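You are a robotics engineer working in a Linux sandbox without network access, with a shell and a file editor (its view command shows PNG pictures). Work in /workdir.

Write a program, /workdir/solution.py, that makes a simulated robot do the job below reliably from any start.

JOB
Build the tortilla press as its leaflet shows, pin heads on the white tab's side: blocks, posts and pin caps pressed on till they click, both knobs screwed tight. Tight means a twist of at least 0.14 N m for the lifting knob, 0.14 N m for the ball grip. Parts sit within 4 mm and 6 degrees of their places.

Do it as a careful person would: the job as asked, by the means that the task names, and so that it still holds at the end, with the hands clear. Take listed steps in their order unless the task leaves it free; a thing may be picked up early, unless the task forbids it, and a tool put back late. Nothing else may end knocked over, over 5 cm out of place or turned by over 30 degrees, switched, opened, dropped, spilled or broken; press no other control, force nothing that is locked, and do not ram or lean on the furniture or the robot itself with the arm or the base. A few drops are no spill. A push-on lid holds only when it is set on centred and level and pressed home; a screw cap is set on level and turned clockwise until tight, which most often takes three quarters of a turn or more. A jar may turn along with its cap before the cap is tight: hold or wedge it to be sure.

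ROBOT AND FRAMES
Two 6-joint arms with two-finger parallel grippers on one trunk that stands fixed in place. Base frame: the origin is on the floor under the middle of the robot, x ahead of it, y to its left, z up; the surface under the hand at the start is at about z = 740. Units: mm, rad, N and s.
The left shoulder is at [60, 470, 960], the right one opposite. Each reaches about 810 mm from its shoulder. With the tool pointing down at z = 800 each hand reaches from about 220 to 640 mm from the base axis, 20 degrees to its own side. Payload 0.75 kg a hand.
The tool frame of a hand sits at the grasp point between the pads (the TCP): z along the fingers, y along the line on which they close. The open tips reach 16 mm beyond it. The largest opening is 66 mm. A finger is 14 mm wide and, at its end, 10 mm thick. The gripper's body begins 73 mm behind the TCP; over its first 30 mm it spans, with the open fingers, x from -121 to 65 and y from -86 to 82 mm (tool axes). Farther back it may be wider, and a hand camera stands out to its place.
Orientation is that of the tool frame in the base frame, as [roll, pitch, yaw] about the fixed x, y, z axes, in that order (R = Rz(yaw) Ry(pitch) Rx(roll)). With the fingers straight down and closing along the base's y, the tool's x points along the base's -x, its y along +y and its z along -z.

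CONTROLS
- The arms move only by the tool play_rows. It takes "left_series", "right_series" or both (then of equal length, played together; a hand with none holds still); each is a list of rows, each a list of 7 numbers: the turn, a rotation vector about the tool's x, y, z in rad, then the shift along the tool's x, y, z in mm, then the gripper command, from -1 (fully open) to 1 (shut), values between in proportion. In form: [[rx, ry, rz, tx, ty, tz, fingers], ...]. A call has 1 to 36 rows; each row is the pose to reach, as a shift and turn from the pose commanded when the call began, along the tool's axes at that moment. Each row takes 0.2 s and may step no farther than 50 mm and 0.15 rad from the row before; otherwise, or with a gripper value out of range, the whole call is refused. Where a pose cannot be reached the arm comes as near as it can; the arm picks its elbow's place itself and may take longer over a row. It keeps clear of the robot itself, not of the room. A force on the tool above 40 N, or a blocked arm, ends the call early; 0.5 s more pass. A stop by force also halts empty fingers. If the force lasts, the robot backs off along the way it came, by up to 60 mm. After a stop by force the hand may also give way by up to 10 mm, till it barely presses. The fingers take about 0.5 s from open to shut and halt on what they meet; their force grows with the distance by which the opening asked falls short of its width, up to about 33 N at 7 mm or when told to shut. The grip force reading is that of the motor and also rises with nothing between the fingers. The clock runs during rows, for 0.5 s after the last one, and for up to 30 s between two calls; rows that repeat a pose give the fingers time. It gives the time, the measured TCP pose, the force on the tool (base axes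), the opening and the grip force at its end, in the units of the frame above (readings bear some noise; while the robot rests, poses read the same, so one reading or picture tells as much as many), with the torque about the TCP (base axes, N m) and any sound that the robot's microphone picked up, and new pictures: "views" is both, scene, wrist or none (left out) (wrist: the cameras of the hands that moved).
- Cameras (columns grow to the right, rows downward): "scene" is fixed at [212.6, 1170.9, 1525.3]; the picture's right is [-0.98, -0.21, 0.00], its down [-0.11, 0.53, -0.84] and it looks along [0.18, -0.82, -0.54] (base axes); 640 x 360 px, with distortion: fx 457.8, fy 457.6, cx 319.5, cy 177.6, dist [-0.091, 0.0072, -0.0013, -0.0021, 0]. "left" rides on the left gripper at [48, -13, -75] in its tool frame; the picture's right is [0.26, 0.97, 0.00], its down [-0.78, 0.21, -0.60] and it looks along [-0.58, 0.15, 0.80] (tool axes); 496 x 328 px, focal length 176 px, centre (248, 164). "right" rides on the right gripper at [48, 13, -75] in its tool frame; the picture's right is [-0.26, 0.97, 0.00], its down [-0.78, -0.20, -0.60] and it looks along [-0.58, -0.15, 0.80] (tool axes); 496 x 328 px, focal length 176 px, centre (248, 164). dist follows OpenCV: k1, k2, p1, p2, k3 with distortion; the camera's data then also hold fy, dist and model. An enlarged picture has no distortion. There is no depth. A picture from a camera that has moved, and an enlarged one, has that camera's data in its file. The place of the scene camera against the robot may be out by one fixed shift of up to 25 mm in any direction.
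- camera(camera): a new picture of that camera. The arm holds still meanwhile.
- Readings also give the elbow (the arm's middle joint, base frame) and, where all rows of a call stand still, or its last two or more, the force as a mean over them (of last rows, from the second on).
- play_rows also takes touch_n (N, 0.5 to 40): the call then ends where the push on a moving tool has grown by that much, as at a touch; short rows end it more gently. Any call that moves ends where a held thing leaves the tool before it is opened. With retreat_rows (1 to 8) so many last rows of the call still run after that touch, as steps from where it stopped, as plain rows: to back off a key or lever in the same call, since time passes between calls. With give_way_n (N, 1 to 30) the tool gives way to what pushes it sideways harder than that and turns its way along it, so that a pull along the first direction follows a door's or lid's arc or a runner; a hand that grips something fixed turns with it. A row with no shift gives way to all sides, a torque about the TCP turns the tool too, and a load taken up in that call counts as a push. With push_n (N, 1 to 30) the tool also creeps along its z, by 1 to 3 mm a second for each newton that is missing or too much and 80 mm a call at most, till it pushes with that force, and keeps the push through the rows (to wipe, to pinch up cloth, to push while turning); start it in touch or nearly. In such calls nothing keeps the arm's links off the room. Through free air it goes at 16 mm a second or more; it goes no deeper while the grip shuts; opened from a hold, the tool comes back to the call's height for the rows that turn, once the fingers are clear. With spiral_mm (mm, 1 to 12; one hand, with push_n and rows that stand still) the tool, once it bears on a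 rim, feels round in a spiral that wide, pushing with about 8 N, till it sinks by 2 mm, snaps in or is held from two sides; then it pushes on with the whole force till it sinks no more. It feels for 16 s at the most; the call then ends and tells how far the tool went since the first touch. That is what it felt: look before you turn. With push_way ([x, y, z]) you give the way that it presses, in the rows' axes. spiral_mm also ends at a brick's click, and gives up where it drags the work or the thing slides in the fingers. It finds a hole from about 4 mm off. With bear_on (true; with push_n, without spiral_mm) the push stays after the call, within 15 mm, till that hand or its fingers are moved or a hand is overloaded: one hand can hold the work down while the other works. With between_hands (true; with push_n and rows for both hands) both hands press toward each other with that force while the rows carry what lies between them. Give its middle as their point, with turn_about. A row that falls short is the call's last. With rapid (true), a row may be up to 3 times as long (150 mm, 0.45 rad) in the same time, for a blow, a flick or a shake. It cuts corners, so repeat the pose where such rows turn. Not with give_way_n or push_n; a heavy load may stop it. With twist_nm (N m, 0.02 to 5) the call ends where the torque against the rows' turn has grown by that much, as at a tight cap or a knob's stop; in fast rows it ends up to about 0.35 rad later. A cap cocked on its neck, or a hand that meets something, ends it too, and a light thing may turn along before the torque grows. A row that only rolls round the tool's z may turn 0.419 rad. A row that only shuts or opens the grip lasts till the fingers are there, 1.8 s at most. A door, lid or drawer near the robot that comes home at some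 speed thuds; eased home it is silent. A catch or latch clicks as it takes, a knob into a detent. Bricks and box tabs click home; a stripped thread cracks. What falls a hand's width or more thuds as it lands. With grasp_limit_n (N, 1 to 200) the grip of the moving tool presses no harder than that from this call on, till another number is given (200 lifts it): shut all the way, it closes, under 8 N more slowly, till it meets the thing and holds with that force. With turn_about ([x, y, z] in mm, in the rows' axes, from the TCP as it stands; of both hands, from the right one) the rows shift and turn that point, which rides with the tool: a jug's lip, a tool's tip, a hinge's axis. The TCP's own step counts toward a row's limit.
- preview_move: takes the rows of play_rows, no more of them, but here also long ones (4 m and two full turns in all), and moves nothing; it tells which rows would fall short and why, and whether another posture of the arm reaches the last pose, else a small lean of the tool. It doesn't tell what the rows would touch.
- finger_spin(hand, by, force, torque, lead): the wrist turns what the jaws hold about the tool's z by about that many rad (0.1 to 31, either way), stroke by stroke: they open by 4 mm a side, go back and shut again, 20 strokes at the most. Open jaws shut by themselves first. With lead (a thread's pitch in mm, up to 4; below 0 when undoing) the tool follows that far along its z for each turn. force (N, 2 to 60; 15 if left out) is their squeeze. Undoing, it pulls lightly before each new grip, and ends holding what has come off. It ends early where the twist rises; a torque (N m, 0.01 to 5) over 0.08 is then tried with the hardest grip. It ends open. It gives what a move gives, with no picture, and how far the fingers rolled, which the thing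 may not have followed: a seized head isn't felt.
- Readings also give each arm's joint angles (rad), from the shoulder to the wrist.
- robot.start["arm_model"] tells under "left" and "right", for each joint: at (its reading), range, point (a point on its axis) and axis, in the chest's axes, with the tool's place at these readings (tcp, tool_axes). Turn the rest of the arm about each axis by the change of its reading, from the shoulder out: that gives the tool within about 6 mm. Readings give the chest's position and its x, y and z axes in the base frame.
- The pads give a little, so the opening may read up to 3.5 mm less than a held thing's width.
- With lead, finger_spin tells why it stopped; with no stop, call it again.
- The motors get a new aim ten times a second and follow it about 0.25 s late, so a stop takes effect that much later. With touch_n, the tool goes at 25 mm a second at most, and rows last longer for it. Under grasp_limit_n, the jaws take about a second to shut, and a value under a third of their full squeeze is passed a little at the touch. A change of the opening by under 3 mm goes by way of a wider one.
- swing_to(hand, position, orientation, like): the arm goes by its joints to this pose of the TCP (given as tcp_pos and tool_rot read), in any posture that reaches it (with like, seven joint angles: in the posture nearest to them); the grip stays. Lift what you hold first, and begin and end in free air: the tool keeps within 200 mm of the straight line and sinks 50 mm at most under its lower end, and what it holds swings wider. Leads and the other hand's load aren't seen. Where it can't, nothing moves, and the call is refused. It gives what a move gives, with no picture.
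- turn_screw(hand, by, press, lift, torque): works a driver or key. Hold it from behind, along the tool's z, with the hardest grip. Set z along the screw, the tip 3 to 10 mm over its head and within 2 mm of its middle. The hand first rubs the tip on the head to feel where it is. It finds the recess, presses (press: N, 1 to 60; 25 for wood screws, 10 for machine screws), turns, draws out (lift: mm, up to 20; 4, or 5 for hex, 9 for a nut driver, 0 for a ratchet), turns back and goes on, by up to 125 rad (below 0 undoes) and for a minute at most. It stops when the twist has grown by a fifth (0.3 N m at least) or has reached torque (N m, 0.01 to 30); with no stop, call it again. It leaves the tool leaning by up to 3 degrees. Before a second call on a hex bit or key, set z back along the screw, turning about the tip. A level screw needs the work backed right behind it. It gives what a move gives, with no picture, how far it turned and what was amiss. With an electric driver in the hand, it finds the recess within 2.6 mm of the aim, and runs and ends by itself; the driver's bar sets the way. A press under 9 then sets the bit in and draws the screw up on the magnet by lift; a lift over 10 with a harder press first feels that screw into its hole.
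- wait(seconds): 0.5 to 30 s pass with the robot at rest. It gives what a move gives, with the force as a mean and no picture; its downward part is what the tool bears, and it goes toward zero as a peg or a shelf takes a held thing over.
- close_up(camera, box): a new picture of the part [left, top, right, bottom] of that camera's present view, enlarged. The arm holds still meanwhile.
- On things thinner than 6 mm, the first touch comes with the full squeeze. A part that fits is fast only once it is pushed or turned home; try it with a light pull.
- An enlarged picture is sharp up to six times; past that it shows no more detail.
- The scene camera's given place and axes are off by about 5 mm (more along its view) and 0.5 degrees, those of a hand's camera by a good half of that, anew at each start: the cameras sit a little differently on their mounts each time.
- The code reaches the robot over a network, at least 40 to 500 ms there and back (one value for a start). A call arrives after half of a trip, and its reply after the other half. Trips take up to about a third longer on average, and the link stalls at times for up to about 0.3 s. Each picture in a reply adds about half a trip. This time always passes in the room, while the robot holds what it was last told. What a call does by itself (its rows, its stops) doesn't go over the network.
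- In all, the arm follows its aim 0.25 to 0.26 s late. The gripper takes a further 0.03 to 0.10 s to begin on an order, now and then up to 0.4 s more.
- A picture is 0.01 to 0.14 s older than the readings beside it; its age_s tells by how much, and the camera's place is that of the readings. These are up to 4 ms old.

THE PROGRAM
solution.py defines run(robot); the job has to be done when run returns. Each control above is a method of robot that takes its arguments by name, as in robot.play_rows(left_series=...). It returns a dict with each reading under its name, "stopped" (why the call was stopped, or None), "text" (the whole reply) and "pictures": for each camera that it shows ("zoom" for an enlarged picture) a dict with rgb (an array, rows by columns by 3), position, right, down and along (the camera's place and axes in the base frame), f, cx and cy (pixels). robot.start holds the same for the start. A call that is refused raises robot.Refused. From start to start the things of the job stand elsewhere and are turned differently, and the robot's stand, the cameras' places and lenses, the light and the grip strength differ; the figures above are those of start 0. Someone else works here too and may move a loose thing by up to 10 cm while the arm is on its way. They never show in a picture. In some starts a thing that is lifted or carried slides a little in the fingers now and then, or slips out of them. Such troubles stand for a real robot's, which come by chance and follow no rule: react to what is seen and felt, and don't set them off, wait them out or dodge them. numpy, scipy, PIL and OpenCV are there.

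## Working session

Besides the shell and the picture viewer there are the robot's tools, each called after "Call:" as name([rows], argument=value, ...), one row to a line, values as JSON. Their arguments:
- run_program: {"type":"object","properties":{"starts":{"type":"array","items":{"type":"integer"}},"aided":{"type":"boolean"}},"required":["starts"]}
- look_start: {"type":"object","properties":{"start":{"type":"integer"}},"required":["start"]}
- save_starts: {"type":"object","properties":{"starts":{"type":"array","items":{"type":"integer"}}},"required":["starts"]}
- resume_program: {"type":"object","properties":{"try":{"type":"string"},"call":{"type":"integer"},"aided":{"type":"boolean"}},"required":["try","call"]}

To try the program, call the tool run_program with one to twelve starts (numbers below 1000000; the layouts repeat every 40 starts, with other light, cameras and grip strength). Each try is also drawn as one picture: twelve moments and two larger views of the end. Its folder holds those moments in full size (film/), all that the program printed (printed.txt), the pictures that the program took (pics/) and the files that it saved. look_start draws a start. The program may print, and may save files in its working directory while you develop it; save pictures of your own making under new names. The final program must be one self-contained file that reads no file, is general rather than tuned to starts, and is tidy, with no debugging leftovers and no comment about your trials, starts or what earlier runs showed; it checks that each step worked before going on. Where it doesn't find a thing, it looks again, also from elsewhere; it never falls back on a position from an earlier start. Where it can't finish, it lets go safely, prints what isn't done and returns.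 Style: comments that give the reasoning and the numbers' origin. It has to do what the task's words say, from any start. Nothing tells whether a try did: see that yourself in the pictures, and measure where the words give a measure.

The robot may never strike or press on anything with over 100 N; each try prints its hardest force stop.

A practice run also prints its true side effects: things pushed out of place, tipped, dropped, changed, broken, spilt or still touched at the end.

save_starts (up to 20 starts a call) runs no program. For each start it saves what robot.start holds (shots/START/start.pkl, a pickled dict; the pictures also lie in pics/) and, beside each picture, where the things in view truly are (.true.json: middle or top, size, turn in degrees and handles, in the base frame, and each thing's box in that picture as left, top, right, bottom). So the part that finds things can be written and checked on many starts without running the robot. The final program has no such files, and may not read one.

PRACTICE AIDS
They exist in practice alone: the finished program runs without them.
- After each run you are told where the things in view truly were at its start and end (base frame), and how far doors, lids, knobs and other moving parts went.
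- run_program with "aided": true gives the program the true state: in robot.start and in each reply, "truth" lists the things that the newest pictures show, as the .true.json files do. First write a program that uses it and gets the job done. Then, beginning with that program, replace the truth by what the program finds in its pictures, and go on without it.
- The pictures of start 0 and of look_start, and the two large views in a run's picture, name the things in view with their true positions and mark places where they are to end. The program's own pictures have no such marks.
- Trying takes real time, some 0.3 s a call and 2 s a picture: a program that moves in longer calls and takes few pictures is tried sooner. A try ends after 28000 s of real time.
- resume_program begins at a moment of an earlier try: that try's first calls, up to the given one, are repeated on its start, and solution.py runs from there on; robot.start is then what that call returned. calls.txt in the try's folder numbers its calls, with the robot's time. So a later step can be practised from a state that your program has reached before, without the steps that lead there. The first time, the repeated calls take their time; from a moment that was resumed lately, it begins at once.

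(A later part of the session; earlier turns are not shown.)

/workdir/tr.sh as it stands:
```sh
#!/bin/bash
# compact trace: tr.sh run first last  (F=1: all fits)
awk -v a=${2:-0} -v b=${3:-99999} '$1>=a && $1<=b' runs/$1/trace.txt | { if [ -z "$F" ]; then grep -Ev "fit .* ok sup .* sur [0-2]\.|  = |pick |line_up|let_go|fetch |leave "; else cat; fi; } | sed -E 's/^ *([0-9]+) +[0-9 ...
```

View /workdir/runs/030_start8/film.png

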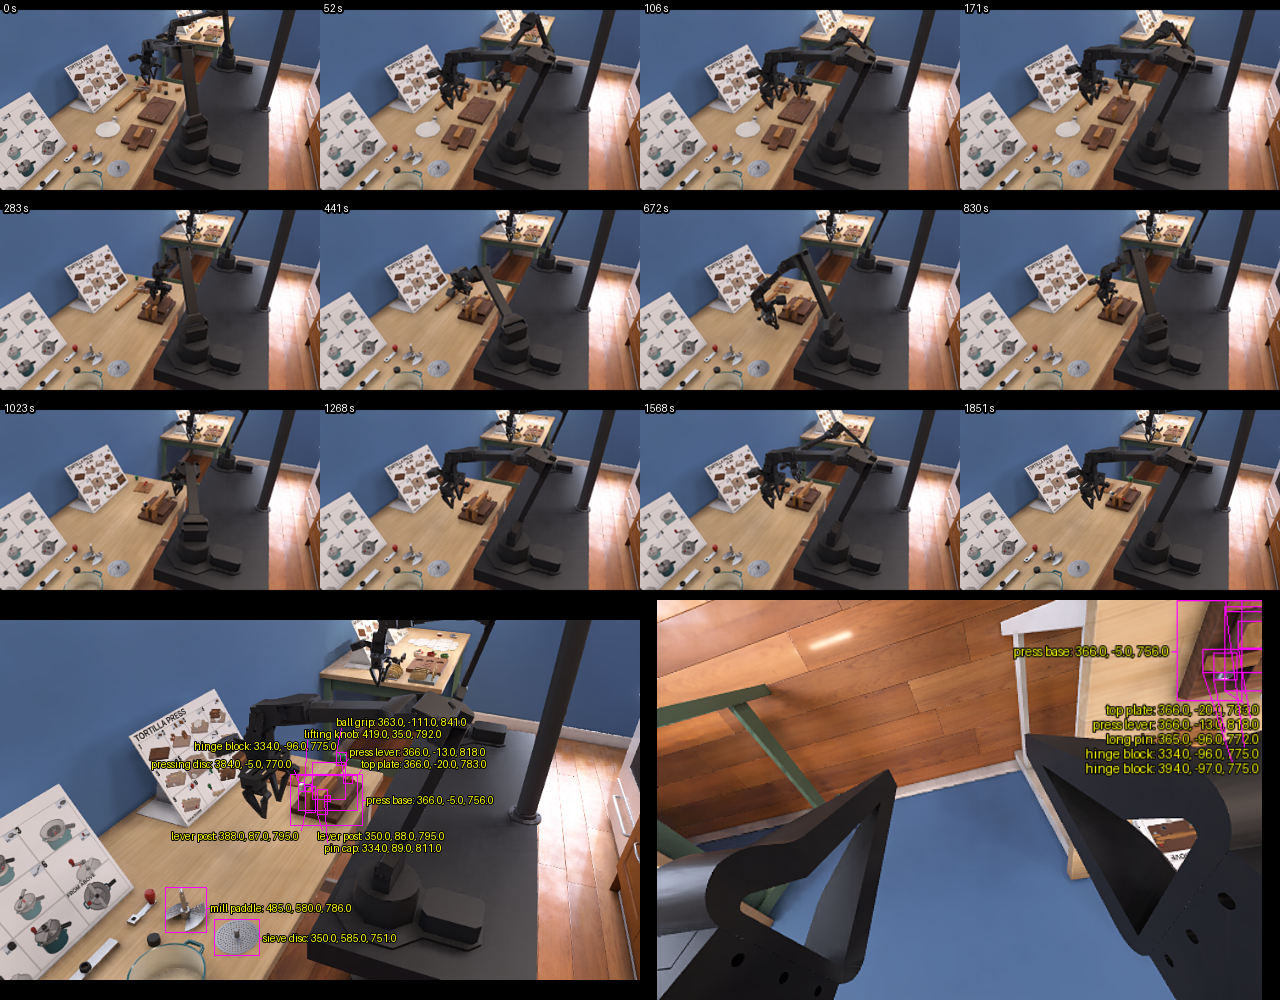

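```bash
cd /workdir; for n in 0 2 3 5 8 12 14 18; do echo == $n; grep "####" runs/030_start$n/trace.txt | sed -E 's/^ *([0-9]+) +[0-9.]+ #### (step )?/\1 /; s/Trouble//' | cut -c1-150 | head -32 | tr '\n' ';' ; echo; done
```

```text
== 0
0 survey;63 upright 0;87 upright 1;128 upright 2;151 upright 3;176 disc;199 plate;231 pin long pin plate;254 TROUBLE ('the long pin is not where it was') spot:51 < straddle:68 < grasp:75 < pick:90 < fetch:138 < thread:257 < pin:247;263 pin long pin plate;309 knob knob plate;426 lever;465 pin short pin lever;508 TROUBLE ('the lever has slid in the fingers') check_load:122 < look_at:197 < true_up:244 < slide_true:239 < pin:246;516 pin short pin lever;588 cap long pin;600 TROUBLE ('the base is not where it was') see_work:193 < look_at:196 < slide_press:354 < cap:360;
== 2
0 survey;85 upright 0;109 upright 1;136 upright 2;171 upright 3;204 disc;231 plate;268 TROUBLE ('the plate has slid in the fingers') check_load:122 < enter:230 < plate:213;280 plate;322 TROUBLE ('the plate is not where it was') spot:51 < leave:258 < plate:215;329 pin long pin plate;357 TROUBLE ('the plate is not where it was') spot:51 < leave:258 < slide_true:240 < pin:246;364 pin long pin plate;438 knob knob plate;554 lever;554 TROUBLE ('no hand can take the lever to its place') fetch:136 < bring:160 < lever:219;558 lever;558 TROUBLE ('no hand can take the lever to its place') fetch:136 < bring:160 < lever:219;562 lever;562 TROUBLE ('no hand can take the lever to its place') fetch:136 < bring:160 < lever:219;566 lever;566 TROUBLE ('no hand can take the lever to its place') fetch:136 < bring:160 < lever:219;570 lever;570 TROUBLE ('no hand can take the lever to its place') fetch:136 < bring:160 < lever:219;574 lever;574 TROUBLE ('no hand can take the lever to its place')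 fetch:136 < bring:160 < lever:219;578 lever;578 TROUBLE ('no hand can take the lever to its place') fetch:136 < bring:160 < lever:219;582 lever;582 TROUBLE ('no hand can take the lever to its place') fetch:136 < bring:160 < lever:219;
== 3
0 survey;60 upright 0;106 upright 1;148 upright 2;176 upright 3;213 disc;238 plate;283 pin long pin plate;312 TROUBLE ('the long pin is not where it was') spot:51 < straddle:68 < grasp:75 < pick:90 < fetch:138 < thread:257 < pin:247;321 pin long pin plate;325 TROUBLE ('the long pin is not where it was') spot:51 < straddle:68 < grasp:75 < pick:90 < fetch:138 < thread:257 < pin:247;334 pin long pin plate;444 knob knob plate;581 lever;635 pin short pin lever;703 cap long pin;721 TROUBLE ('the base is not where it was') see_work:193 < leave:257 < slide_press:355 < cap:360;
== 5
0 survey;78 upright 0;102 upright 1;127 upright 2;150 upright 3;176 disc;202 plate;238 TROUBLE ('the plate has slid in the fingers') check_load:122 < enter:230 < plate:213;250 plate;252 TROUBLE ('the plate is not where it was') spot:51 < straddle:62 < grasp:75 < pick:90 < fetch:138 < bring:160 < plate:207;263 plate;292 pin long pin plate;470 knob knob plate;473 TROUBLE ('the plate is not where it was') spot:51 < straddle:62 < grasp:75 < slide_true:237 < knob:303;481 knob knob plate;614 lever;648 pin short pin lever;712 cap long pin;726 TROUBLE ('the base is not where it was') see_work:193 < look_at:196 < slide_press:354 < cap:360;
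== 8
0 survey;57 upright 0;85 upright 1;109 upright 2;135 upright 3;177 disc;201 plate;250 TROUBLE ('the plate has slid in the fingers') check_load:122 < look_at:197 < enter:236 < plate:213;262 plate;316 pin long pin plate;479 knob knob plate;495 TROUBLE ('the plate is not where it was') spot:51 < leave:258 < slide_true:240 < knob:303;505 knob knob plate;628 lever;672 pin short pin lever;725 TROUBLE ("something is in the hand's way") close_in:253 < straddle:67 < grasp:75 < pick:90 < fetch:138 < thread:257 < pin:247;732 pin short pin lever;794 cap long pin;834 TROUBLE ("something is in the hand's way") close_in:253 < reach:273 < cap:367;853 cap long pin;872 TROUBLE ("something is in the hand's way") close_in:253 < reach:271 < cap:367;891 cap long pin;910 TROUBLE ("something is in the hand's way") close_in:253 < reach:271 < cap:367;929 cap long pin;964 cap short pin;968 TROUBLE ('the plate is not where it was') spot:51 < straddle:62 < grasp:75 < slide_press:342 < cap:360;978 cap short pin;994 TROUBLE ('the plate is not where it was') spot:51 < leave:258 < slide_press:355 < cap:360;1070 cap short pin;1119 knob ball lever;1210 finish;
== 12
0 survey;57 upright 0;100 upright 1;120 TROUBLE ('the block is not where it was') spot:51 < straddle:62 < grasp:75 < pick:90 < fetch:138 < bring:160 < upright:169;133 upright 1;156 upright 2;181 upright 3;205 disc;234 plate;262 TROUBLE ('the plate is not where it was') spot:51 < leave:258 < plate:215;269 pin long pin plate;371 knob knob plate;472 TROUBLE ('the fingers missed the knob') roll:289 < screw:319 < knob:317;531 knob knob plate;554 lever;598 pin short pin lever;625 TROUBLE ('the lever is not where it was') spot:51 < straddle:62 < grasp:75 < slide_true:237 < pin:246;669 pin short pin lever;767 cap long pin;791 TROUBLE ("something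 is in the hand's way") close_in:253 < straddle:69 < grasp:75 < pick:90 < fetch:138 < cap:362;798 cap long pin;803 TROUBLE ("something is in the hand's way") close_in:253 < straddle:69 < grasp:75 < pick:90 < fetch:138 < cap:362;810 cap long pin;816 TROUBLE ("something is in the hand's way") close_in:253 < straddle:69 < grasp:75 < pick:90 < fetch:138 < cap:362;823 cap long pin;826 TROUBLE ("something is in the hand's way") close_in:253 < straddle:67 < grasp:75 < pick:90 < fetch:138 < cap:362;833 cap long pin;846 TROUBLE ("something is in the hand's way") close_in:253 < line_up:203 < cap:365;863 cap long pin;876 TROUBLE ("something is in the hand's way") close_in:253 < line_up:203 < cap:365;891 cap long pin;916 TROUBLE ("something is in the hand's way") close_in:253 < enter:221 < cap:370;
== 14
0 survey;57 upright 0;80 upright 1;121 upright 2;144 upright 3;167 disc;190 plate;230 pin long pin plate;
== 18
0 survey;75 upright 0;99 upright 1;121 upright 2;146 upright 3;169 disc;193 plate;231 pin long pin plate;322 knob knob plate;499 lever;536 pin short pin lever;581 cap long pin;581 TROUBLE ValueError('zero-size array to reduction operation minimum which has no identity') costs:394 < slide:306 < slide_press:334 < cap:360;587 cap long pin;587 TROUBLE ValueError('zero-size array to reduction operation minimum which has no identity') costs:394 < slide:306 < slide_press:334 < cap:360;593 cap long pin;593 TROUBLE ValueError('zero-size array to reduction operation minimum which has no identity') costs:394 < slide:306 < slide_press:334 < cap:360;599 cap long pin;599 TROUBLE ValueError('zero-size array to reduction operation minimum which has no identity') costs:394 < slide:306 < slide_press:334 < cap:360;605 cap long pin;605 TROUBLE ValueError('zero-size array to reduction operation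 minimum which has no identity') costs:394 < slide:306 < slide_press:334 < cap:360;611 cap long pin;611 TROUBLE ValueError('zero-size array to reduction operation minimum which has no identity') costs:394 < slide:306 < slide_press:334 < cap:360;617 cap long pin;617 TROUBLE ValueError('zero-size array to reduction operation minimum which has no identity') costs:394 < slide:306 < slide_press:334 < cap:360;623 cap long pin;623 TROUBLE ValueError('zero-size array to reduction operation minimum which has no identity') costs:394 < slide:306 < slide_press:334 < cap:360;
```

```bash
cd /workdir; F=1 W=170 ./tr.sh 030_start2 231 270 | cut -c1-170
```

```text
231 fit disc ok sup 0.88 sur 1.7 det 0.70 n 275 d [0.5 0.6 -0.5] [0 0 0]
231 left disc miss [0.9 0.6 -0.2] turn [-0 0 -0.2] [('base',[405,98,756],-91,0,[740,772]),('disc',[389,98,770],-91,0,[759,781])]
231 #### step plate
231 plan plate9 0.0 left width 30 0.0/0 > 0.0/0 [404.4 91.2 764] cpu 0.0
231 grasp plate9 Hold
231 travel left [360.5 376.2 833.9]
233 fit plate ok sup 0.90 sur 1.5 det 0.91 n 338 d [1.1 0.4 -0.2] [0.1 0.1 0.1]
234 close_in left [360.8 375.8 801.9] None 0.7/-2.2/0.2 [0.1 -0.6 2.2] F [2.3 -1.3 3.9]
235 fit plate ok sup 0.91 sur 0.5 det 0.91 n 345 d [-0.1 0.2 0.1] [0 0.1 0]
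236 close_in left [360.9 375.8 801.9] None 0.6/-0.7/0.2 [0.3 0.4 0.7] F [-0.1 0.3 1.7]
237 glide left [360.9 375.8 778.9] left [0.2 -0.1 -1] F [1.9 0 2.5] 
238 fingers left 0 gap 29.9
239 glide left [360.6 376.4 809.4] left [-0.7 -0.9 -2.1] F [-0.6 0.3 -9.9] 
240 fit plate ok sup 0.90 sur 1.1 det 0.83 n 356 d [-0.6 0.3 -0] [-0 0.1 -0.2]
240 line_up Fitting 45
240 travel left [405 108.8 880.7]
242 fit base FAIL sup 0.00 sur 0.0 det 0.00 n 2 d [0 0 0] [0 0 0]
243 fit plate ok sup 0.88 sur 0.6 det 0.83 n 360 d [-0.1 0 -0] [-0.1 -0.1 0]
244 close_in left [404.9 108.6 835.7] None 1.9/5.7/0.8 [-0.2 1.9 -5.7] F [-3.7 3.6 -0.7]
245 fit base ok sup 0.83 sur 0.2 det 0.00 n 11 d [0 -0.3 0.1] [-0 -0 -0]
246 fit plate ok sup 0.86 sur 0.3 det 0.80 n 364 d [0 0 -0] [-0 0 -0]
246 enter Fitting 10 (3 1)
248 close_in left [404.4 96.2 830.8] None 2.0/3.0/0.4 0.7/1.8/0.1 [-0.7 -0.2 -1.8] F [-1.3 2.3 -0.5]
249 glide left [404.4 96.2 817.8] left [-0.6 1.7 -3.5] F [1.4 -2.3 2.5] miss [0.4 0.8 17.1] turn [0.1 -0.3 -0.1]
250 fit base ok sup 0.77 sur 0.7 det 0.68 n 19 d [-0.7 -0.8 0.3] [-0 0.1 0.2]
251 fit plate ok sup 0.85 sur 3.2 det 0.80 n 331 d [-2.7 0.1 -0.3] [0.1 4.2 0.2]
252 glide left [403.7 96.9 832.9] left [0.3 -0.9 0.1] F [10.8 -10.5 -5.7] miss [-2.3 -0.4 28.9] turn [0.1 -0 0.1]
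253 fit base ok sup 0.95 sur 0.4 det 0.76 n 13 d [-0 0.1 -0.2] [0 -0 -0]
254 fit plate ok sup 0.88 sur 0.4 det 0.85 n 332 d [-0 -0 -0] [0 0.1 0.1]
255 close_in left [403.3 97 830.9] None 0.1/-0.5/0.3 [0.1 -0 0.5] F [0.5 -1.9 1.1]
256 glide left [403.3 97 817.9] left [0.6 0.2 -2.5] F [-2 0.6 3.2] miss [-1.2 -1.2 16.4] turn [0.2 -0.1 0.1]
257 fit base ok sup 0.71 sur 0.3 det 0.70 n 29 d [-0.3 0 0] [0 0 -0.1]
258 fit plate ok sup 0.85 sur 3.9 det 0.85 n 318 d [-2.6 -0.2 -0.3] [-0.3 5.4 0.1]
259 glide left [403.4 98.4 832.9] left [-0 0.5 0.3] F [10.5 -10 -6.4] miss [-1 -0.3 28.8] turn [-0.1 0 -0.2]
260 fit base ok sup 0.94 sur 0.5 det 0.82 n 20 d [0.1 -0 -0.3] [0 -0 0]
261 fit plate ok sup 0.89 sur 0.9 det 0.89 n 326 d [-0.7 -0 -0.1] [0 1.3 0]
265 close_in left [404.4 98.9 830.8] None 1.2/1.1/0.2 1.9/-1.3/0.7 1.9/-0.5/0.2 1.6/1.7/0.2 [-0.7 1.5 -1.7] F [0.9 -1.3 1]
266 glide left [404.4 99 817.8] left [-0.5 2.9 -3.2] F [1 -2.9 3.2] miss [1.3 1.3 16.4] turn [0.2 -0.5 -0.1]
267 fit base ok sup 0.85 sur 0.2 det 0.74 n 38 d [-0.2 -0.1 -0] [0 0 0]
268 fit plate ok sup 0.85 sur 3.5 det 0.85 n 311 d [-2.7 0.1 -0.2] [0.2 5.1 -0]
268 !! Trouble('the plate has slid in the fingers') 
268 #### TROUBLE Trouble('the plate has slid in the fingers') check_load:122 < enter:230 < plate:213
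268 recover 
268 withdraw left
269 glide left [404.7 95.8 830.6] left [3.5 -2.9 4.9] F [0.2 -0.9 -9.4] miss [-4 -2.1 30.1] turn [-0.5 5.3 -0.5]
270 glide left [401.2 98.8 850.7] left [0.8 -0.2 0.9] F [0.7 -0.9 -9.7] 
270 withdraw right
```

```bash
cd /workdir; wc -l src/*.py dev/*.py; cat solution.py; ls runs | tail -12; df -h /workdir /tmp | tail -2
```

```text
   211 src/a_geom.py
   164 src/b_parts.py
   278 src/c_vision.py
    99 src/d_belief.py
   346 src/e_arm.py
   188 src/f_world.py
   413 src/g_plan.py
   326 src/h_skills.py
   241 src/i_find.py
   414 src/k_job.py
    17 dev/an1.py
    16 dev/an10.py
    30 dev/an11.py
    15 dev/an12.py
    17 dev/an13.py
     8 dev/an14.py
    36 dev/an2.py
    22 dev/an20.py
    16 dev/an21.py
    15 dev/an22.py
     6 dev/an23.py
    27 dev/an3.py
     8 dev/an30.py
    10 dev/an31.py
    13 dev/an32.py
    41 dev/an33.py
    25 dev/an34.py
    13 dev/an35.py
    12 dev/an36.py
    24 dev/an4.py
    27 dev/an40.py
    25 dev/an41.py
    23 dev/an42.py
    23 dev/an5.py
    25 dev/an6.py
    11 dev/an7.py
    22 dev/an8.py
    22 dev/an9.py
    37 dev/dbg1.py
    15 dev/dbg2.py
    16 dev/dbg3.py
    10 dev/dry.py
    23 dev/dry2.py
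    23 dev/dry3.py
    10 dev/dry4.py
    25 dev/dry5.py
     7 dev/ed.py
    80 dev/ex.py
    65 dev/exp026.py
   185 dev/harness.py
     7 dev/load.py
    46 dev/mock.py
    24 dev/refit.py
    46 dev/shp.py
    25 dev/shp2.py
    27 dev/shp3.py
    12 dev/shp4.py
    13 dev/shp5.py
    46 dev/surv.py
    14 dev/t1.py
     9 dev/t2.py
    10 dev/t3.py
    14 dev/t4.py
    50 dev/vz.py
  4068 total
import sys; sys.path.insert(0,'/workdir/dev')
from harness import *
import prog
def run(robot):
    trace_all()
    try: prog.run(Proxy(robot))
    except BaseException: log(traceback.format_exc()); raise
    finally: finish()
029_start4
029_start5
029_start7
029_start9
030_start0
030_start12
030_start14
030_start18
030_start2
030_start3
030_start5
030_start8
/dev/vda        252G  3.4G   78G   5% /
/dev/vda        252G  3.4G   78G   5% /
```

```bash
cd /workdir; cat src/a_geom.py src/b_parts.py
```

```text
import collections
import copy
import functools
import itertools

import cv2
import numpy as np
from scipy.spatial import ConvexHull

# ----------------------------------------------------------------------------------------------
# Poses: 4 x 4 matrices, in mm and rad
# ----------------------------------------------------------------------------------------------
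X, Y, Z = np.eye(3)
DEG = np.pi / 180


def unit(v):
    v = np.asarray(v, float)
    return v / np.maximum(np.linalg.norm(v, axis=-1, keepdims=True), 1e-12)


def rot(vector):
    return cv2.Rodrigues(np.asarray(vector, float))[0]


def rotvec(R):
    w = np.array([R[2, 1] - R[1, 2], R[0, 2] - R[2, 0], R[1, 0] - R[0, 1]]) / 2
    sin, cos = np.linalg.norm(w), (np.trace(R[:3, :3]) - 1) / 2
    if cos < -0.99:
        return cv2.Rodrigues(np.ascontiguousarray(R[:3, :3]))[0].ravel()
    return w * (np.arctan2(sin, cos) / sin if sin > 1e-9 else 1.0)


def frame(R=None, p=(0, 0, 0)):
    T = np.eye(4)
    if R is not None:
        T[:3, :3] = R
    T[:3, 3] = p
    return T


def shift(x=0.0, y=0.0, z=0.0):
    return frame(None, (x, y, z))


def turn(vector):
    return frame(rot(vector))


def inv(T):
    return frame(T[:3, :3].T, -T[:3, :3].T @ T[:3, 3])


def apply(T, points):
    return np.asarray(points, float) @ T[:3, :3].T + T[:3, 3]


def moved(T, vector):
    """T shifted along the axes of the frame that it is given in."""
    return frame(T[:3, :3], T[:3, 3] + vector)


def square(R):
    u, _, vt = np.linalg.svd(np.asarray(R, float))
    return u @ vt


def between(A, B, share):
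    return frame(A[:3, :3] @ rot(share * rotvec(A[:3, :3].T @ B[:3, :3])),
                 A[:3, 3] + share * (B[:3, 3] - A[:3, 3]))


def difference(A, B):
    """Shift and turn that take A to B, along the outer axes."""
    return np.r_[B[:3, 3] - A[:3, 3], rotvec(B[:3, :3] @ A[:3, :3].T)]


def wrap(angle, period=2 * np.pi):
    return (angle + period / 2) % period - period / 2


def yaw_of(T):
    return np.arctan2(T[1, 0] - T[0, 1], T[0, 0] + T[1, 1])


# ----------------------------------------------------------------------------------------------
# Shapes: unions of convex pieces, with extra lines for holes and recesses
# ----------------------------------------------------------------------------------------------
class Piece:
    """The convex hull of some corners, grown by a radius that rounds its edges."""

    def __init__(self, corners, radius=0.0, colour=None, creases=True):
        corners = np.asarray(corners, float)
        hull = ConvexHull(corners)
        normals = hull.equations[:, :3]
        edges = []
        for face, (triangle, neighbours) in enumerate(zip(hull.simplices, hull.neighbors)):
            for k, other in enumerate(neighbours):
                if other > face and normals[face] @ normals[other] < 0.99999:
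                    edges.append((triangle[k - 1], triangle[k - 2], face, other))
        a, b, first, second = np.array(edges).T
        self.corners, self.radius, self.colour, self.creases = corners[hull.vertices], radius, colour, creases
        self.starts, self.ends = corners[a], corners[b]
        self.first, self.second = normals[first], normals[second]
        self.sharp = creases & (np.sum(self.first * self.second, 1) < 0.5)
        planes = np.unique(hull.equations.round(5) + 0.0, axis=0)
        self.normals, self.offsets = planes[:, :3], radius - planes[:, 3]
        self.low, self.high = corners.min(0) - radius, corners.max(0) + radius
        self.middle = (self.low + self.high) / 2
        self.reach = np.linalg.norm(corners - self.middle, axis=1).max() + radius

    def distance(self, points):
        """Distance outside the piece (a lower bound beside its edges), negative inside."""
        return (points @ self.normals.T - self.offsets).max(-1)

    def hides(self, points, eye, grow):
        """Whether the line of sight from each point to the eye runs through the piece."""
        room = self.offsets + grow - points @ self.normals.T
        rate = (eye - points) @ self.normals.T
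        with np.errstate(divide="ignore", invalid="ignore"):
            at = room / rate
        enters = np.where(rate < 0, at, 0).max(1).clip(0)
        leaves = np.where(rate >= 0, at, 1).min(1).clip(None, 1)
        return enters < leaves


def box(x, y, z, radius=0.0, colour=None, creases=True):
    spans = [(low + radius, high - radius) for low, high in (x, y, z)]
    return Piece(list(itertools.product(*spans)), radius, colour, creases)


def ring(radius, count=32, first=0.0, last=2 * np.pi):
    angles = np.linspace(first, last, count + 1)
    return radius * np.c_[np.cos(angles), np.sin(angles), np.zeros(count + 1)]


def lathe(profile, place=np.eye(4), colour=None, sides=24, radius=0.0, creases=True):
    """A body of revolution about the z of place, from (radius, z) pairs."""
    # 1.006: a polygon of 24 sides is on average that much narrower than its circle.
    corners = np.vstack([ring(1.006 * r, sides)[:-1] + z * Z for r, z in profile])
    return Piece(apply(place, corners), radius, colour, creases)


class Shape:
    def __init__(self, pieces, lines=(), margin=-0.3, true_from=-np.inf):
        """lines: (points of a polyline, normal of the face that it is drawn on).
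        margin: how far round itself it spoils the edges of things behind it.
        true_from: the z from which on its edges are those of the real thing."""
        self.pieces, self.lines, self.margin, self.true_from = list(pieces), list(lines), margin, true_from
        self.corners = np.vstack([piece.corners for piece in self.pieces])
        self.middle = (self.corners.min(0) + self.corners.max(0)) / 2
        self.reach = np.linalg.norm(self.corners - self.middle, axis=1).max()

    def joined(self, other, pose):
        """This shape with another one fixed to it."""
        pieces = [Piece(apply(pose, piece.corners), piece.radius, piece.colour, piece.creases) for piece in other.pieces]
        lines = [(apply(pose, points), pose[:3, :3] @ normal) for points, normal in other.lines]
        return Shape(self.pieces + pieces, self.lines + lines)

    def distance(self, points, enough=40.0):
        """The least distance of some points from the shape, or enough."""
        for piece in self.pieces:
            near = ((points > piece.low - enough) & (points < piece.high + enough)).all(1)
            if near.any():
                enough = min(enough, piece.distance(points[near]).min())
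        return enough

    def skin(self):
        """Points along all edges, for checks of clearance; closer together on small pieces."""
        points = []
        for piece in self.pieces:
            for start, end in zip(piece.starts, piece.ends):
                count = int(np.linalg.norm(end - start) / np.clip(piece.reach / 8, 5, 12)) + 2
                points.append(np.linspace(start, end, count))
        points = np.vstack(points)
        return points[np.unique(np.round(points / 2.5), axis=0, return_index=True)[1]]

    def hides(self, points, eye, owners=-1):
        """Which points the shape hides from an eye. No piece hides the points that it owns."""
        hidden = np.zeros(len(points), bool)
        ways = unit(points - eye)
        for index, piece in enumerate(self.pieces):
            near = np.linalg.norm(np.cross(ways, piece.middle - eye), axis=1) < piece.reach + self.margin + 1
            near &= ~hidden & (owners != index)
            if near.any():
                hidden[near] = piece.hides(points[near], eye, self.margin)
        return hidden

    def edges(self, eye):
        """The edges that face an eye: starts, ends, the way out of the outline (0 for an inner
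        edge) and the index of the piece (-1 for a drawn line)."""
        found = []
        for index, piece in enumerate(self.pieces):
            sight = eye - piece.starts
            a, b = np.sum(piece.first * sight, 1), np.sum(piece.second * sight, 1)
            outline = (a > 0) != (b > 0)
            # An inner edge beside a face seen at a grazing angle merges with the outline.
            inner = piece.sharp & (np.minimum(a, b) > 0.1 * np.linalg.norm(sight, axis=1))
            take = outline | inner
            starts, ends = piece.starts[take], piece.ends[take]
            mean = unit(piece.first[take] + piece.second[take])
            out = unit(np.cross(ends - starts, sight[take]))
            out *= np.where(np.sum(out * mean, 1) < 0, -1, 1)[:, None] * outline[take, None]
            lift = piece.radius * np.where(outline[take, None], out, mean)
            found.append((starts + lift, ends + lift, out, np.full(len(out), index)))
        for points, normal in self.lines:
            if unit(eye - points[0]) @ normal > 0.15:
                count = len(points) - 1
                found.append((points[:-1], points[1:], np.zeros((count, 3)), np.full(count, -1)))
        return [np.concatenate(column) for column in zip(*found)]
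# ----------------------------------------------------------------------------------------------
# The kit. Sizes are measured from close pictures of the parts. All parts that stand have their
# origin in the middle of their foot; on the press, x runs from the hinge to the posts and the
# white tab lies towards -y. Pins and caps have z along the way in which the pins go in.
# ----------------------------------------------------------------------------------------------
TABLE = 740.0
ACROSS = turn(-np.pi / 2 * X)        # lays z along +y
HALF_TURN = turn(np.pi * Z)
DOWN = np.diag([-1.0, 1.0, -1.0])    # a tool that points down and closes along y
FEET = 2.0                           # the base's board stands this far above the table
DECK = 20.0                          # the base's top
DOWEL, STUD = 10.5, 11.5             # how far dowels and studs stand out
AXLE_X = 92.0                        # both pins lie this far from the middle
HINGE_ROW, POST_ROW = 30.0, 19.0     # the dowel rows' distances from the middle line
HINGE_HOLE, POST_HOLE = 12.0, 50.0   # the holes' heights in block and post
HEAD = 12.0                          # a pin head's length
PIN_LENGTH = {"long pin": 86.0, "short pin": 64.0}
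PLATE_STUD, LEVER_STUD = np.array([40.3, -52.0, 18.0]), np.array([-97.5, 0.0, 20.0])
STUDS = {"knob": PLATE_STUD, "ball": LEVER_STUD}
THREAD, PITCH = 6.0, 1.0             # a knob slips onto its stud till it is 6 turns from home
LEVER_HOLE = 102.5
# Where the parts belong on the base. A cap sits 1 mm from the block or post.
UPRIGHT_SEATS = [(kind, shift(end * AXLE_X, side * row, DECK))
                 for kind, end, row in (("block", -1, HINGE_ROW), ("post", 1, POST_ROW)) for side in (1, -1)]
DISC_SEAT, PLATE_SEAT, LEVER_SEAT = shift(z=17), shift(z=22), shift(AXLE_X - LEVER_HOLE, 0, 60)
PIN_SEATS = {"long pin": shift(-AXLE_X, -HINGE_ROW - 8, DECK + HINGE_HOLE) @ ACROSS,
             "short pin": shift(AXLE_X, -POST_ROW - 8, DECK + POST_HOLE) @ ACROSS}
CAP_SEATS = {kind: PIN_SEATS[kind] @ shift(z=length - 9) for kind, length in PIN_LENGTH.items()}


def cross_hole(x, z, half_width, radius=4.85):
    return [(apply(shift(x, side * half_width, z) @ ACROSS, ring(radius, 16)), side * Y) for side in (1, -1)]


def slab(outline, half_width, radius, colour):
    """An outline of (x, z) pairs, drawn out along y."""
    return Piece([(x, side * (half_width - radius), z) for x, z in outline for side in (1, -1)], radius, colour)


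def arc(x, z, radius, first, last):
    return [(x + a, z + b) for a, b, _ in ring(radius, 8, first * DEG, last * DEG)]


def stud(foot):
    return lathe([(3, -1), (3, STUD)], shift(*foot), "steel", 12, creases=False)


def base_shape():
    dowels = [lathe([(3, -1), (3, 8.4), (1.8, DOWEL)], shift(end * AXLE_X + along, side * row, DECK), "dowel", 12,
                    creases=False)
              for end, row in ((-1, HINGE_ROW), (1, POST_ROW)) for side in (1, -1) for along in (12, -12)]
    return Shape([box((-115, 115), (-75, 75), (0, DECK), 1, "dark")] + dowels)


def upright_shape(height, hole):
    return Shape([box((-20, 20), (-8, 8), (0, height), 1.2, "oak")], cross_hole(0, hole, 8))


def disc_shape():
    return Shape([lathe([(64, 0), (64, 4)], colour="white", sides=48), box((-11, 11), (-95, -62), (0, 3.6), 0, "white"),
                  box((-11, 11), (-96.5, -81.3), (0, 22), 1.5, "white")])


def plate_shape():
    tongue = slab(arc(-AXLE_X, 10, 9, 90, 270) + [(-68, 1), (-68, 19)], 21, 0, "dark")
    return Shape([box((-69.3, 69.3), (-70, 70), (0, 18), 1, "dark"), box((-40, 40), (-15, 15), (17.5, 38), 1, "oak"),
                  tongue, stud(PLATE_STUD)], cross_hole(-AXLE_X, 10, 21))


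def lever_shape():
    bar = slab(arc(LEVER_HOLE, 10, 9, -90, 90) + [(-111.5, 1), (-111.5, 19)], 10, 1, "oak")
    return Shape([bar, stud(LEVER_STUD)], cross_hole(LEVER_HOLE, 10, 10))


def pin_shape(length):
    """Bright steel mirrors what is round it, so it has no colour to go by."""
    return Shape([lathe([(8, -HEAD), (8.5, 0.5 - HEAD), (8.5, -0.5), (8, 0)], creases=False),
                  lathe([(4, -1), (4, length - 2), (2.7, length)], sides=16, creases=False)],
                 [(ring(8.2, 24) - HEAD * Z, -Z), (ring(8.2, 24), Z)])


def cap_shape():
    return Shape([lathe([(7, 0), (8, 1), (8, 14), (7, 15)], colour="red")],
                 [(ring(4.6, 16), -Z), (ring(7, 24), -Z), (ring(7, 24) + 15 * Z, Z)])


def knob_shape():
    return Shape([lathe([(12.35, 0), (12.35, 18.7), (11.15, 20)], colour="black")], [(ring(11.2, 24) + 20 * Z, Z)])


def ball_shape():
    ball = [(15 * np.sin(a), 24.5 - 15 * np.cos(a)) for a in np.linspace(0.4, np.pi - 0.01, 12)]
    return Shape([lathe(ball, colour="green", creases=False), lathe([(9, 0), (9, 14)], colour="green")])


def rest_shape():
    bars = [box((-68, 0), (y - 3.75, y + 3.75), (5, 17), 0.5, "wood") for y in (-25.8, 12.3)]
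    return Shape([box((-68, 68), (-55, 55), (0, 6), 1, "wood"), box((2, 68), (-7.5, 8), (5, 12.5), 0.5, "wood")] + bars)


def finger_pieces(gap):
    """The fingers' outline, fitted to pictures from the hands' own cameras. Each row is a cross
    section: z, x from and to, inner and outer face beyond the opening."""
    blade = [(16, -2, 8, 0, 2), (-20, -14.7, 15, 3.5, 19), (-60, -29, 23, 7.5, 38)]
    root = [(-22, -15, 17, 5, 18), (-50, -30, 30, 9, 32), (-73, -32, 32, 9, 45)]
    return [Piece([(x, side * (gap / 2 + y), z) for z, *spans in sections for x in spans[:2] for y in spans[2:]],
                  colour="black", creases=False) for sections in (blade, root) for side in (1, -1)]


@functools.lru_cache(None)
def fingers(gap):
    return Shape(finger_pieces(gap), margin=0.8, true_from=-8)


# Behind the fingers: the rail, the hand's camera, the box on the hand's back, and the wrist.
HAND_BODY = [box((-35, 35), (-86, 86), (-108, -73)), box((35, 68), (-28, 28), (-105, -68)),
             box((-121, -35), (-26, 26), (-152, -92)), box((-38, 38), (-38, 38), (-235, -108))]


@functools.lru_cache(None)
def hand(gap):
    pads = [box((-7, 7), sorted([side * gap / 2, side * (gap / 2 + 10)]), (-8, 16)) for side in (1, -1)]
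    return Shape(finger_pieces(gap) + pads + HAND_BODY, margin=3)


@functools.lru_cache(None)
def palm(gap):
    """All but the fingertips, with the space between the fingers: what stands there gets caught."""
    web = [(x, side * (gap / 2 + y), z) for z, half, y in ((-26, 17, 22), (-73, 32, 45))
           for x in (half, -half) for side in (1, -1)]
    return Shape([Piece(web)] + HAND_BODY)


SHAPES = {"base": base_shape(), "block": upright_shape(26, HINGE_HOLE), "post": upright_shape(65, POST_HOLE),
          "disc": disc_shape(), "plate": plate_shape(), "lever": lever_shape(), "cap": cap_shape(),
          "knob": knob_shape(), "ball": ball_shape(), "rest": rest_shape(),
          **{kind: pin_shape(length) for kind, length in PIN_LENGTH.items()}}
# In N, from the parts' sizes; the soft arm sinks by 2.5 mm for each.
WEIGHTS = {"plate": 3.0, "disc": 0.6, "lever": 0.6, "long pin": 0.5, "short pin": 0.4, "post": 0.3}
ROUND = ("knob", "ball", "cap", *PIN_LENGTH)


def lays_of(kind):
    """The ways in which a part can lie on the table, with its middle over the origin. The first is
    the usual one. A pin rests on its head and its tip, a fallen ball on its neck's rim."""
    tips = {"block": [0 * X, 90 * X, 90 * Y, 180 * X], "post": [0 * X, 90 * X, 90 * Y, 180 * X],
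            "knob": [0 * X, 90 * X, 180 * X], "ball": [0 * X, 75.5 * X], "cap": [-90 * X, 0 * X, 180 * X],
            "long pin": [-93 * X], "short pin": [-94 * X]}.get(kind, [0 * X])
    shape, lays = SHAPES[kind], []
    for R in map(rot, np.array(tips) * DEG):
        lowest = min((piece.corners @ R[2]).min() - piece.radius for piece in shape.pieces)
        lays.append(frame(R, (*-(R @ shape.middle)[:2], TABLE + FEET * (kind == "base") - lowest)))
    return lays


LAYS = {kind: lays_of(kind) for kind in SHAPES}


def likenesses(kind, pose):
    """The poses in which a part looks the same. A round one that lies has the first with its x level."""
    if kind in ROUND and abs(pose[2, 2]) < 0.9:
        pose = pose @ turn(np.arctan2(pose[2, 0], -pose[2, 1]) * Z)
    count = 24 if kind in ROUND else 2 if kind in ("block", "post") else 1
    return pose @ np.array([turn(2 * np.pi * k / count * Z) for k in range(count)])
```

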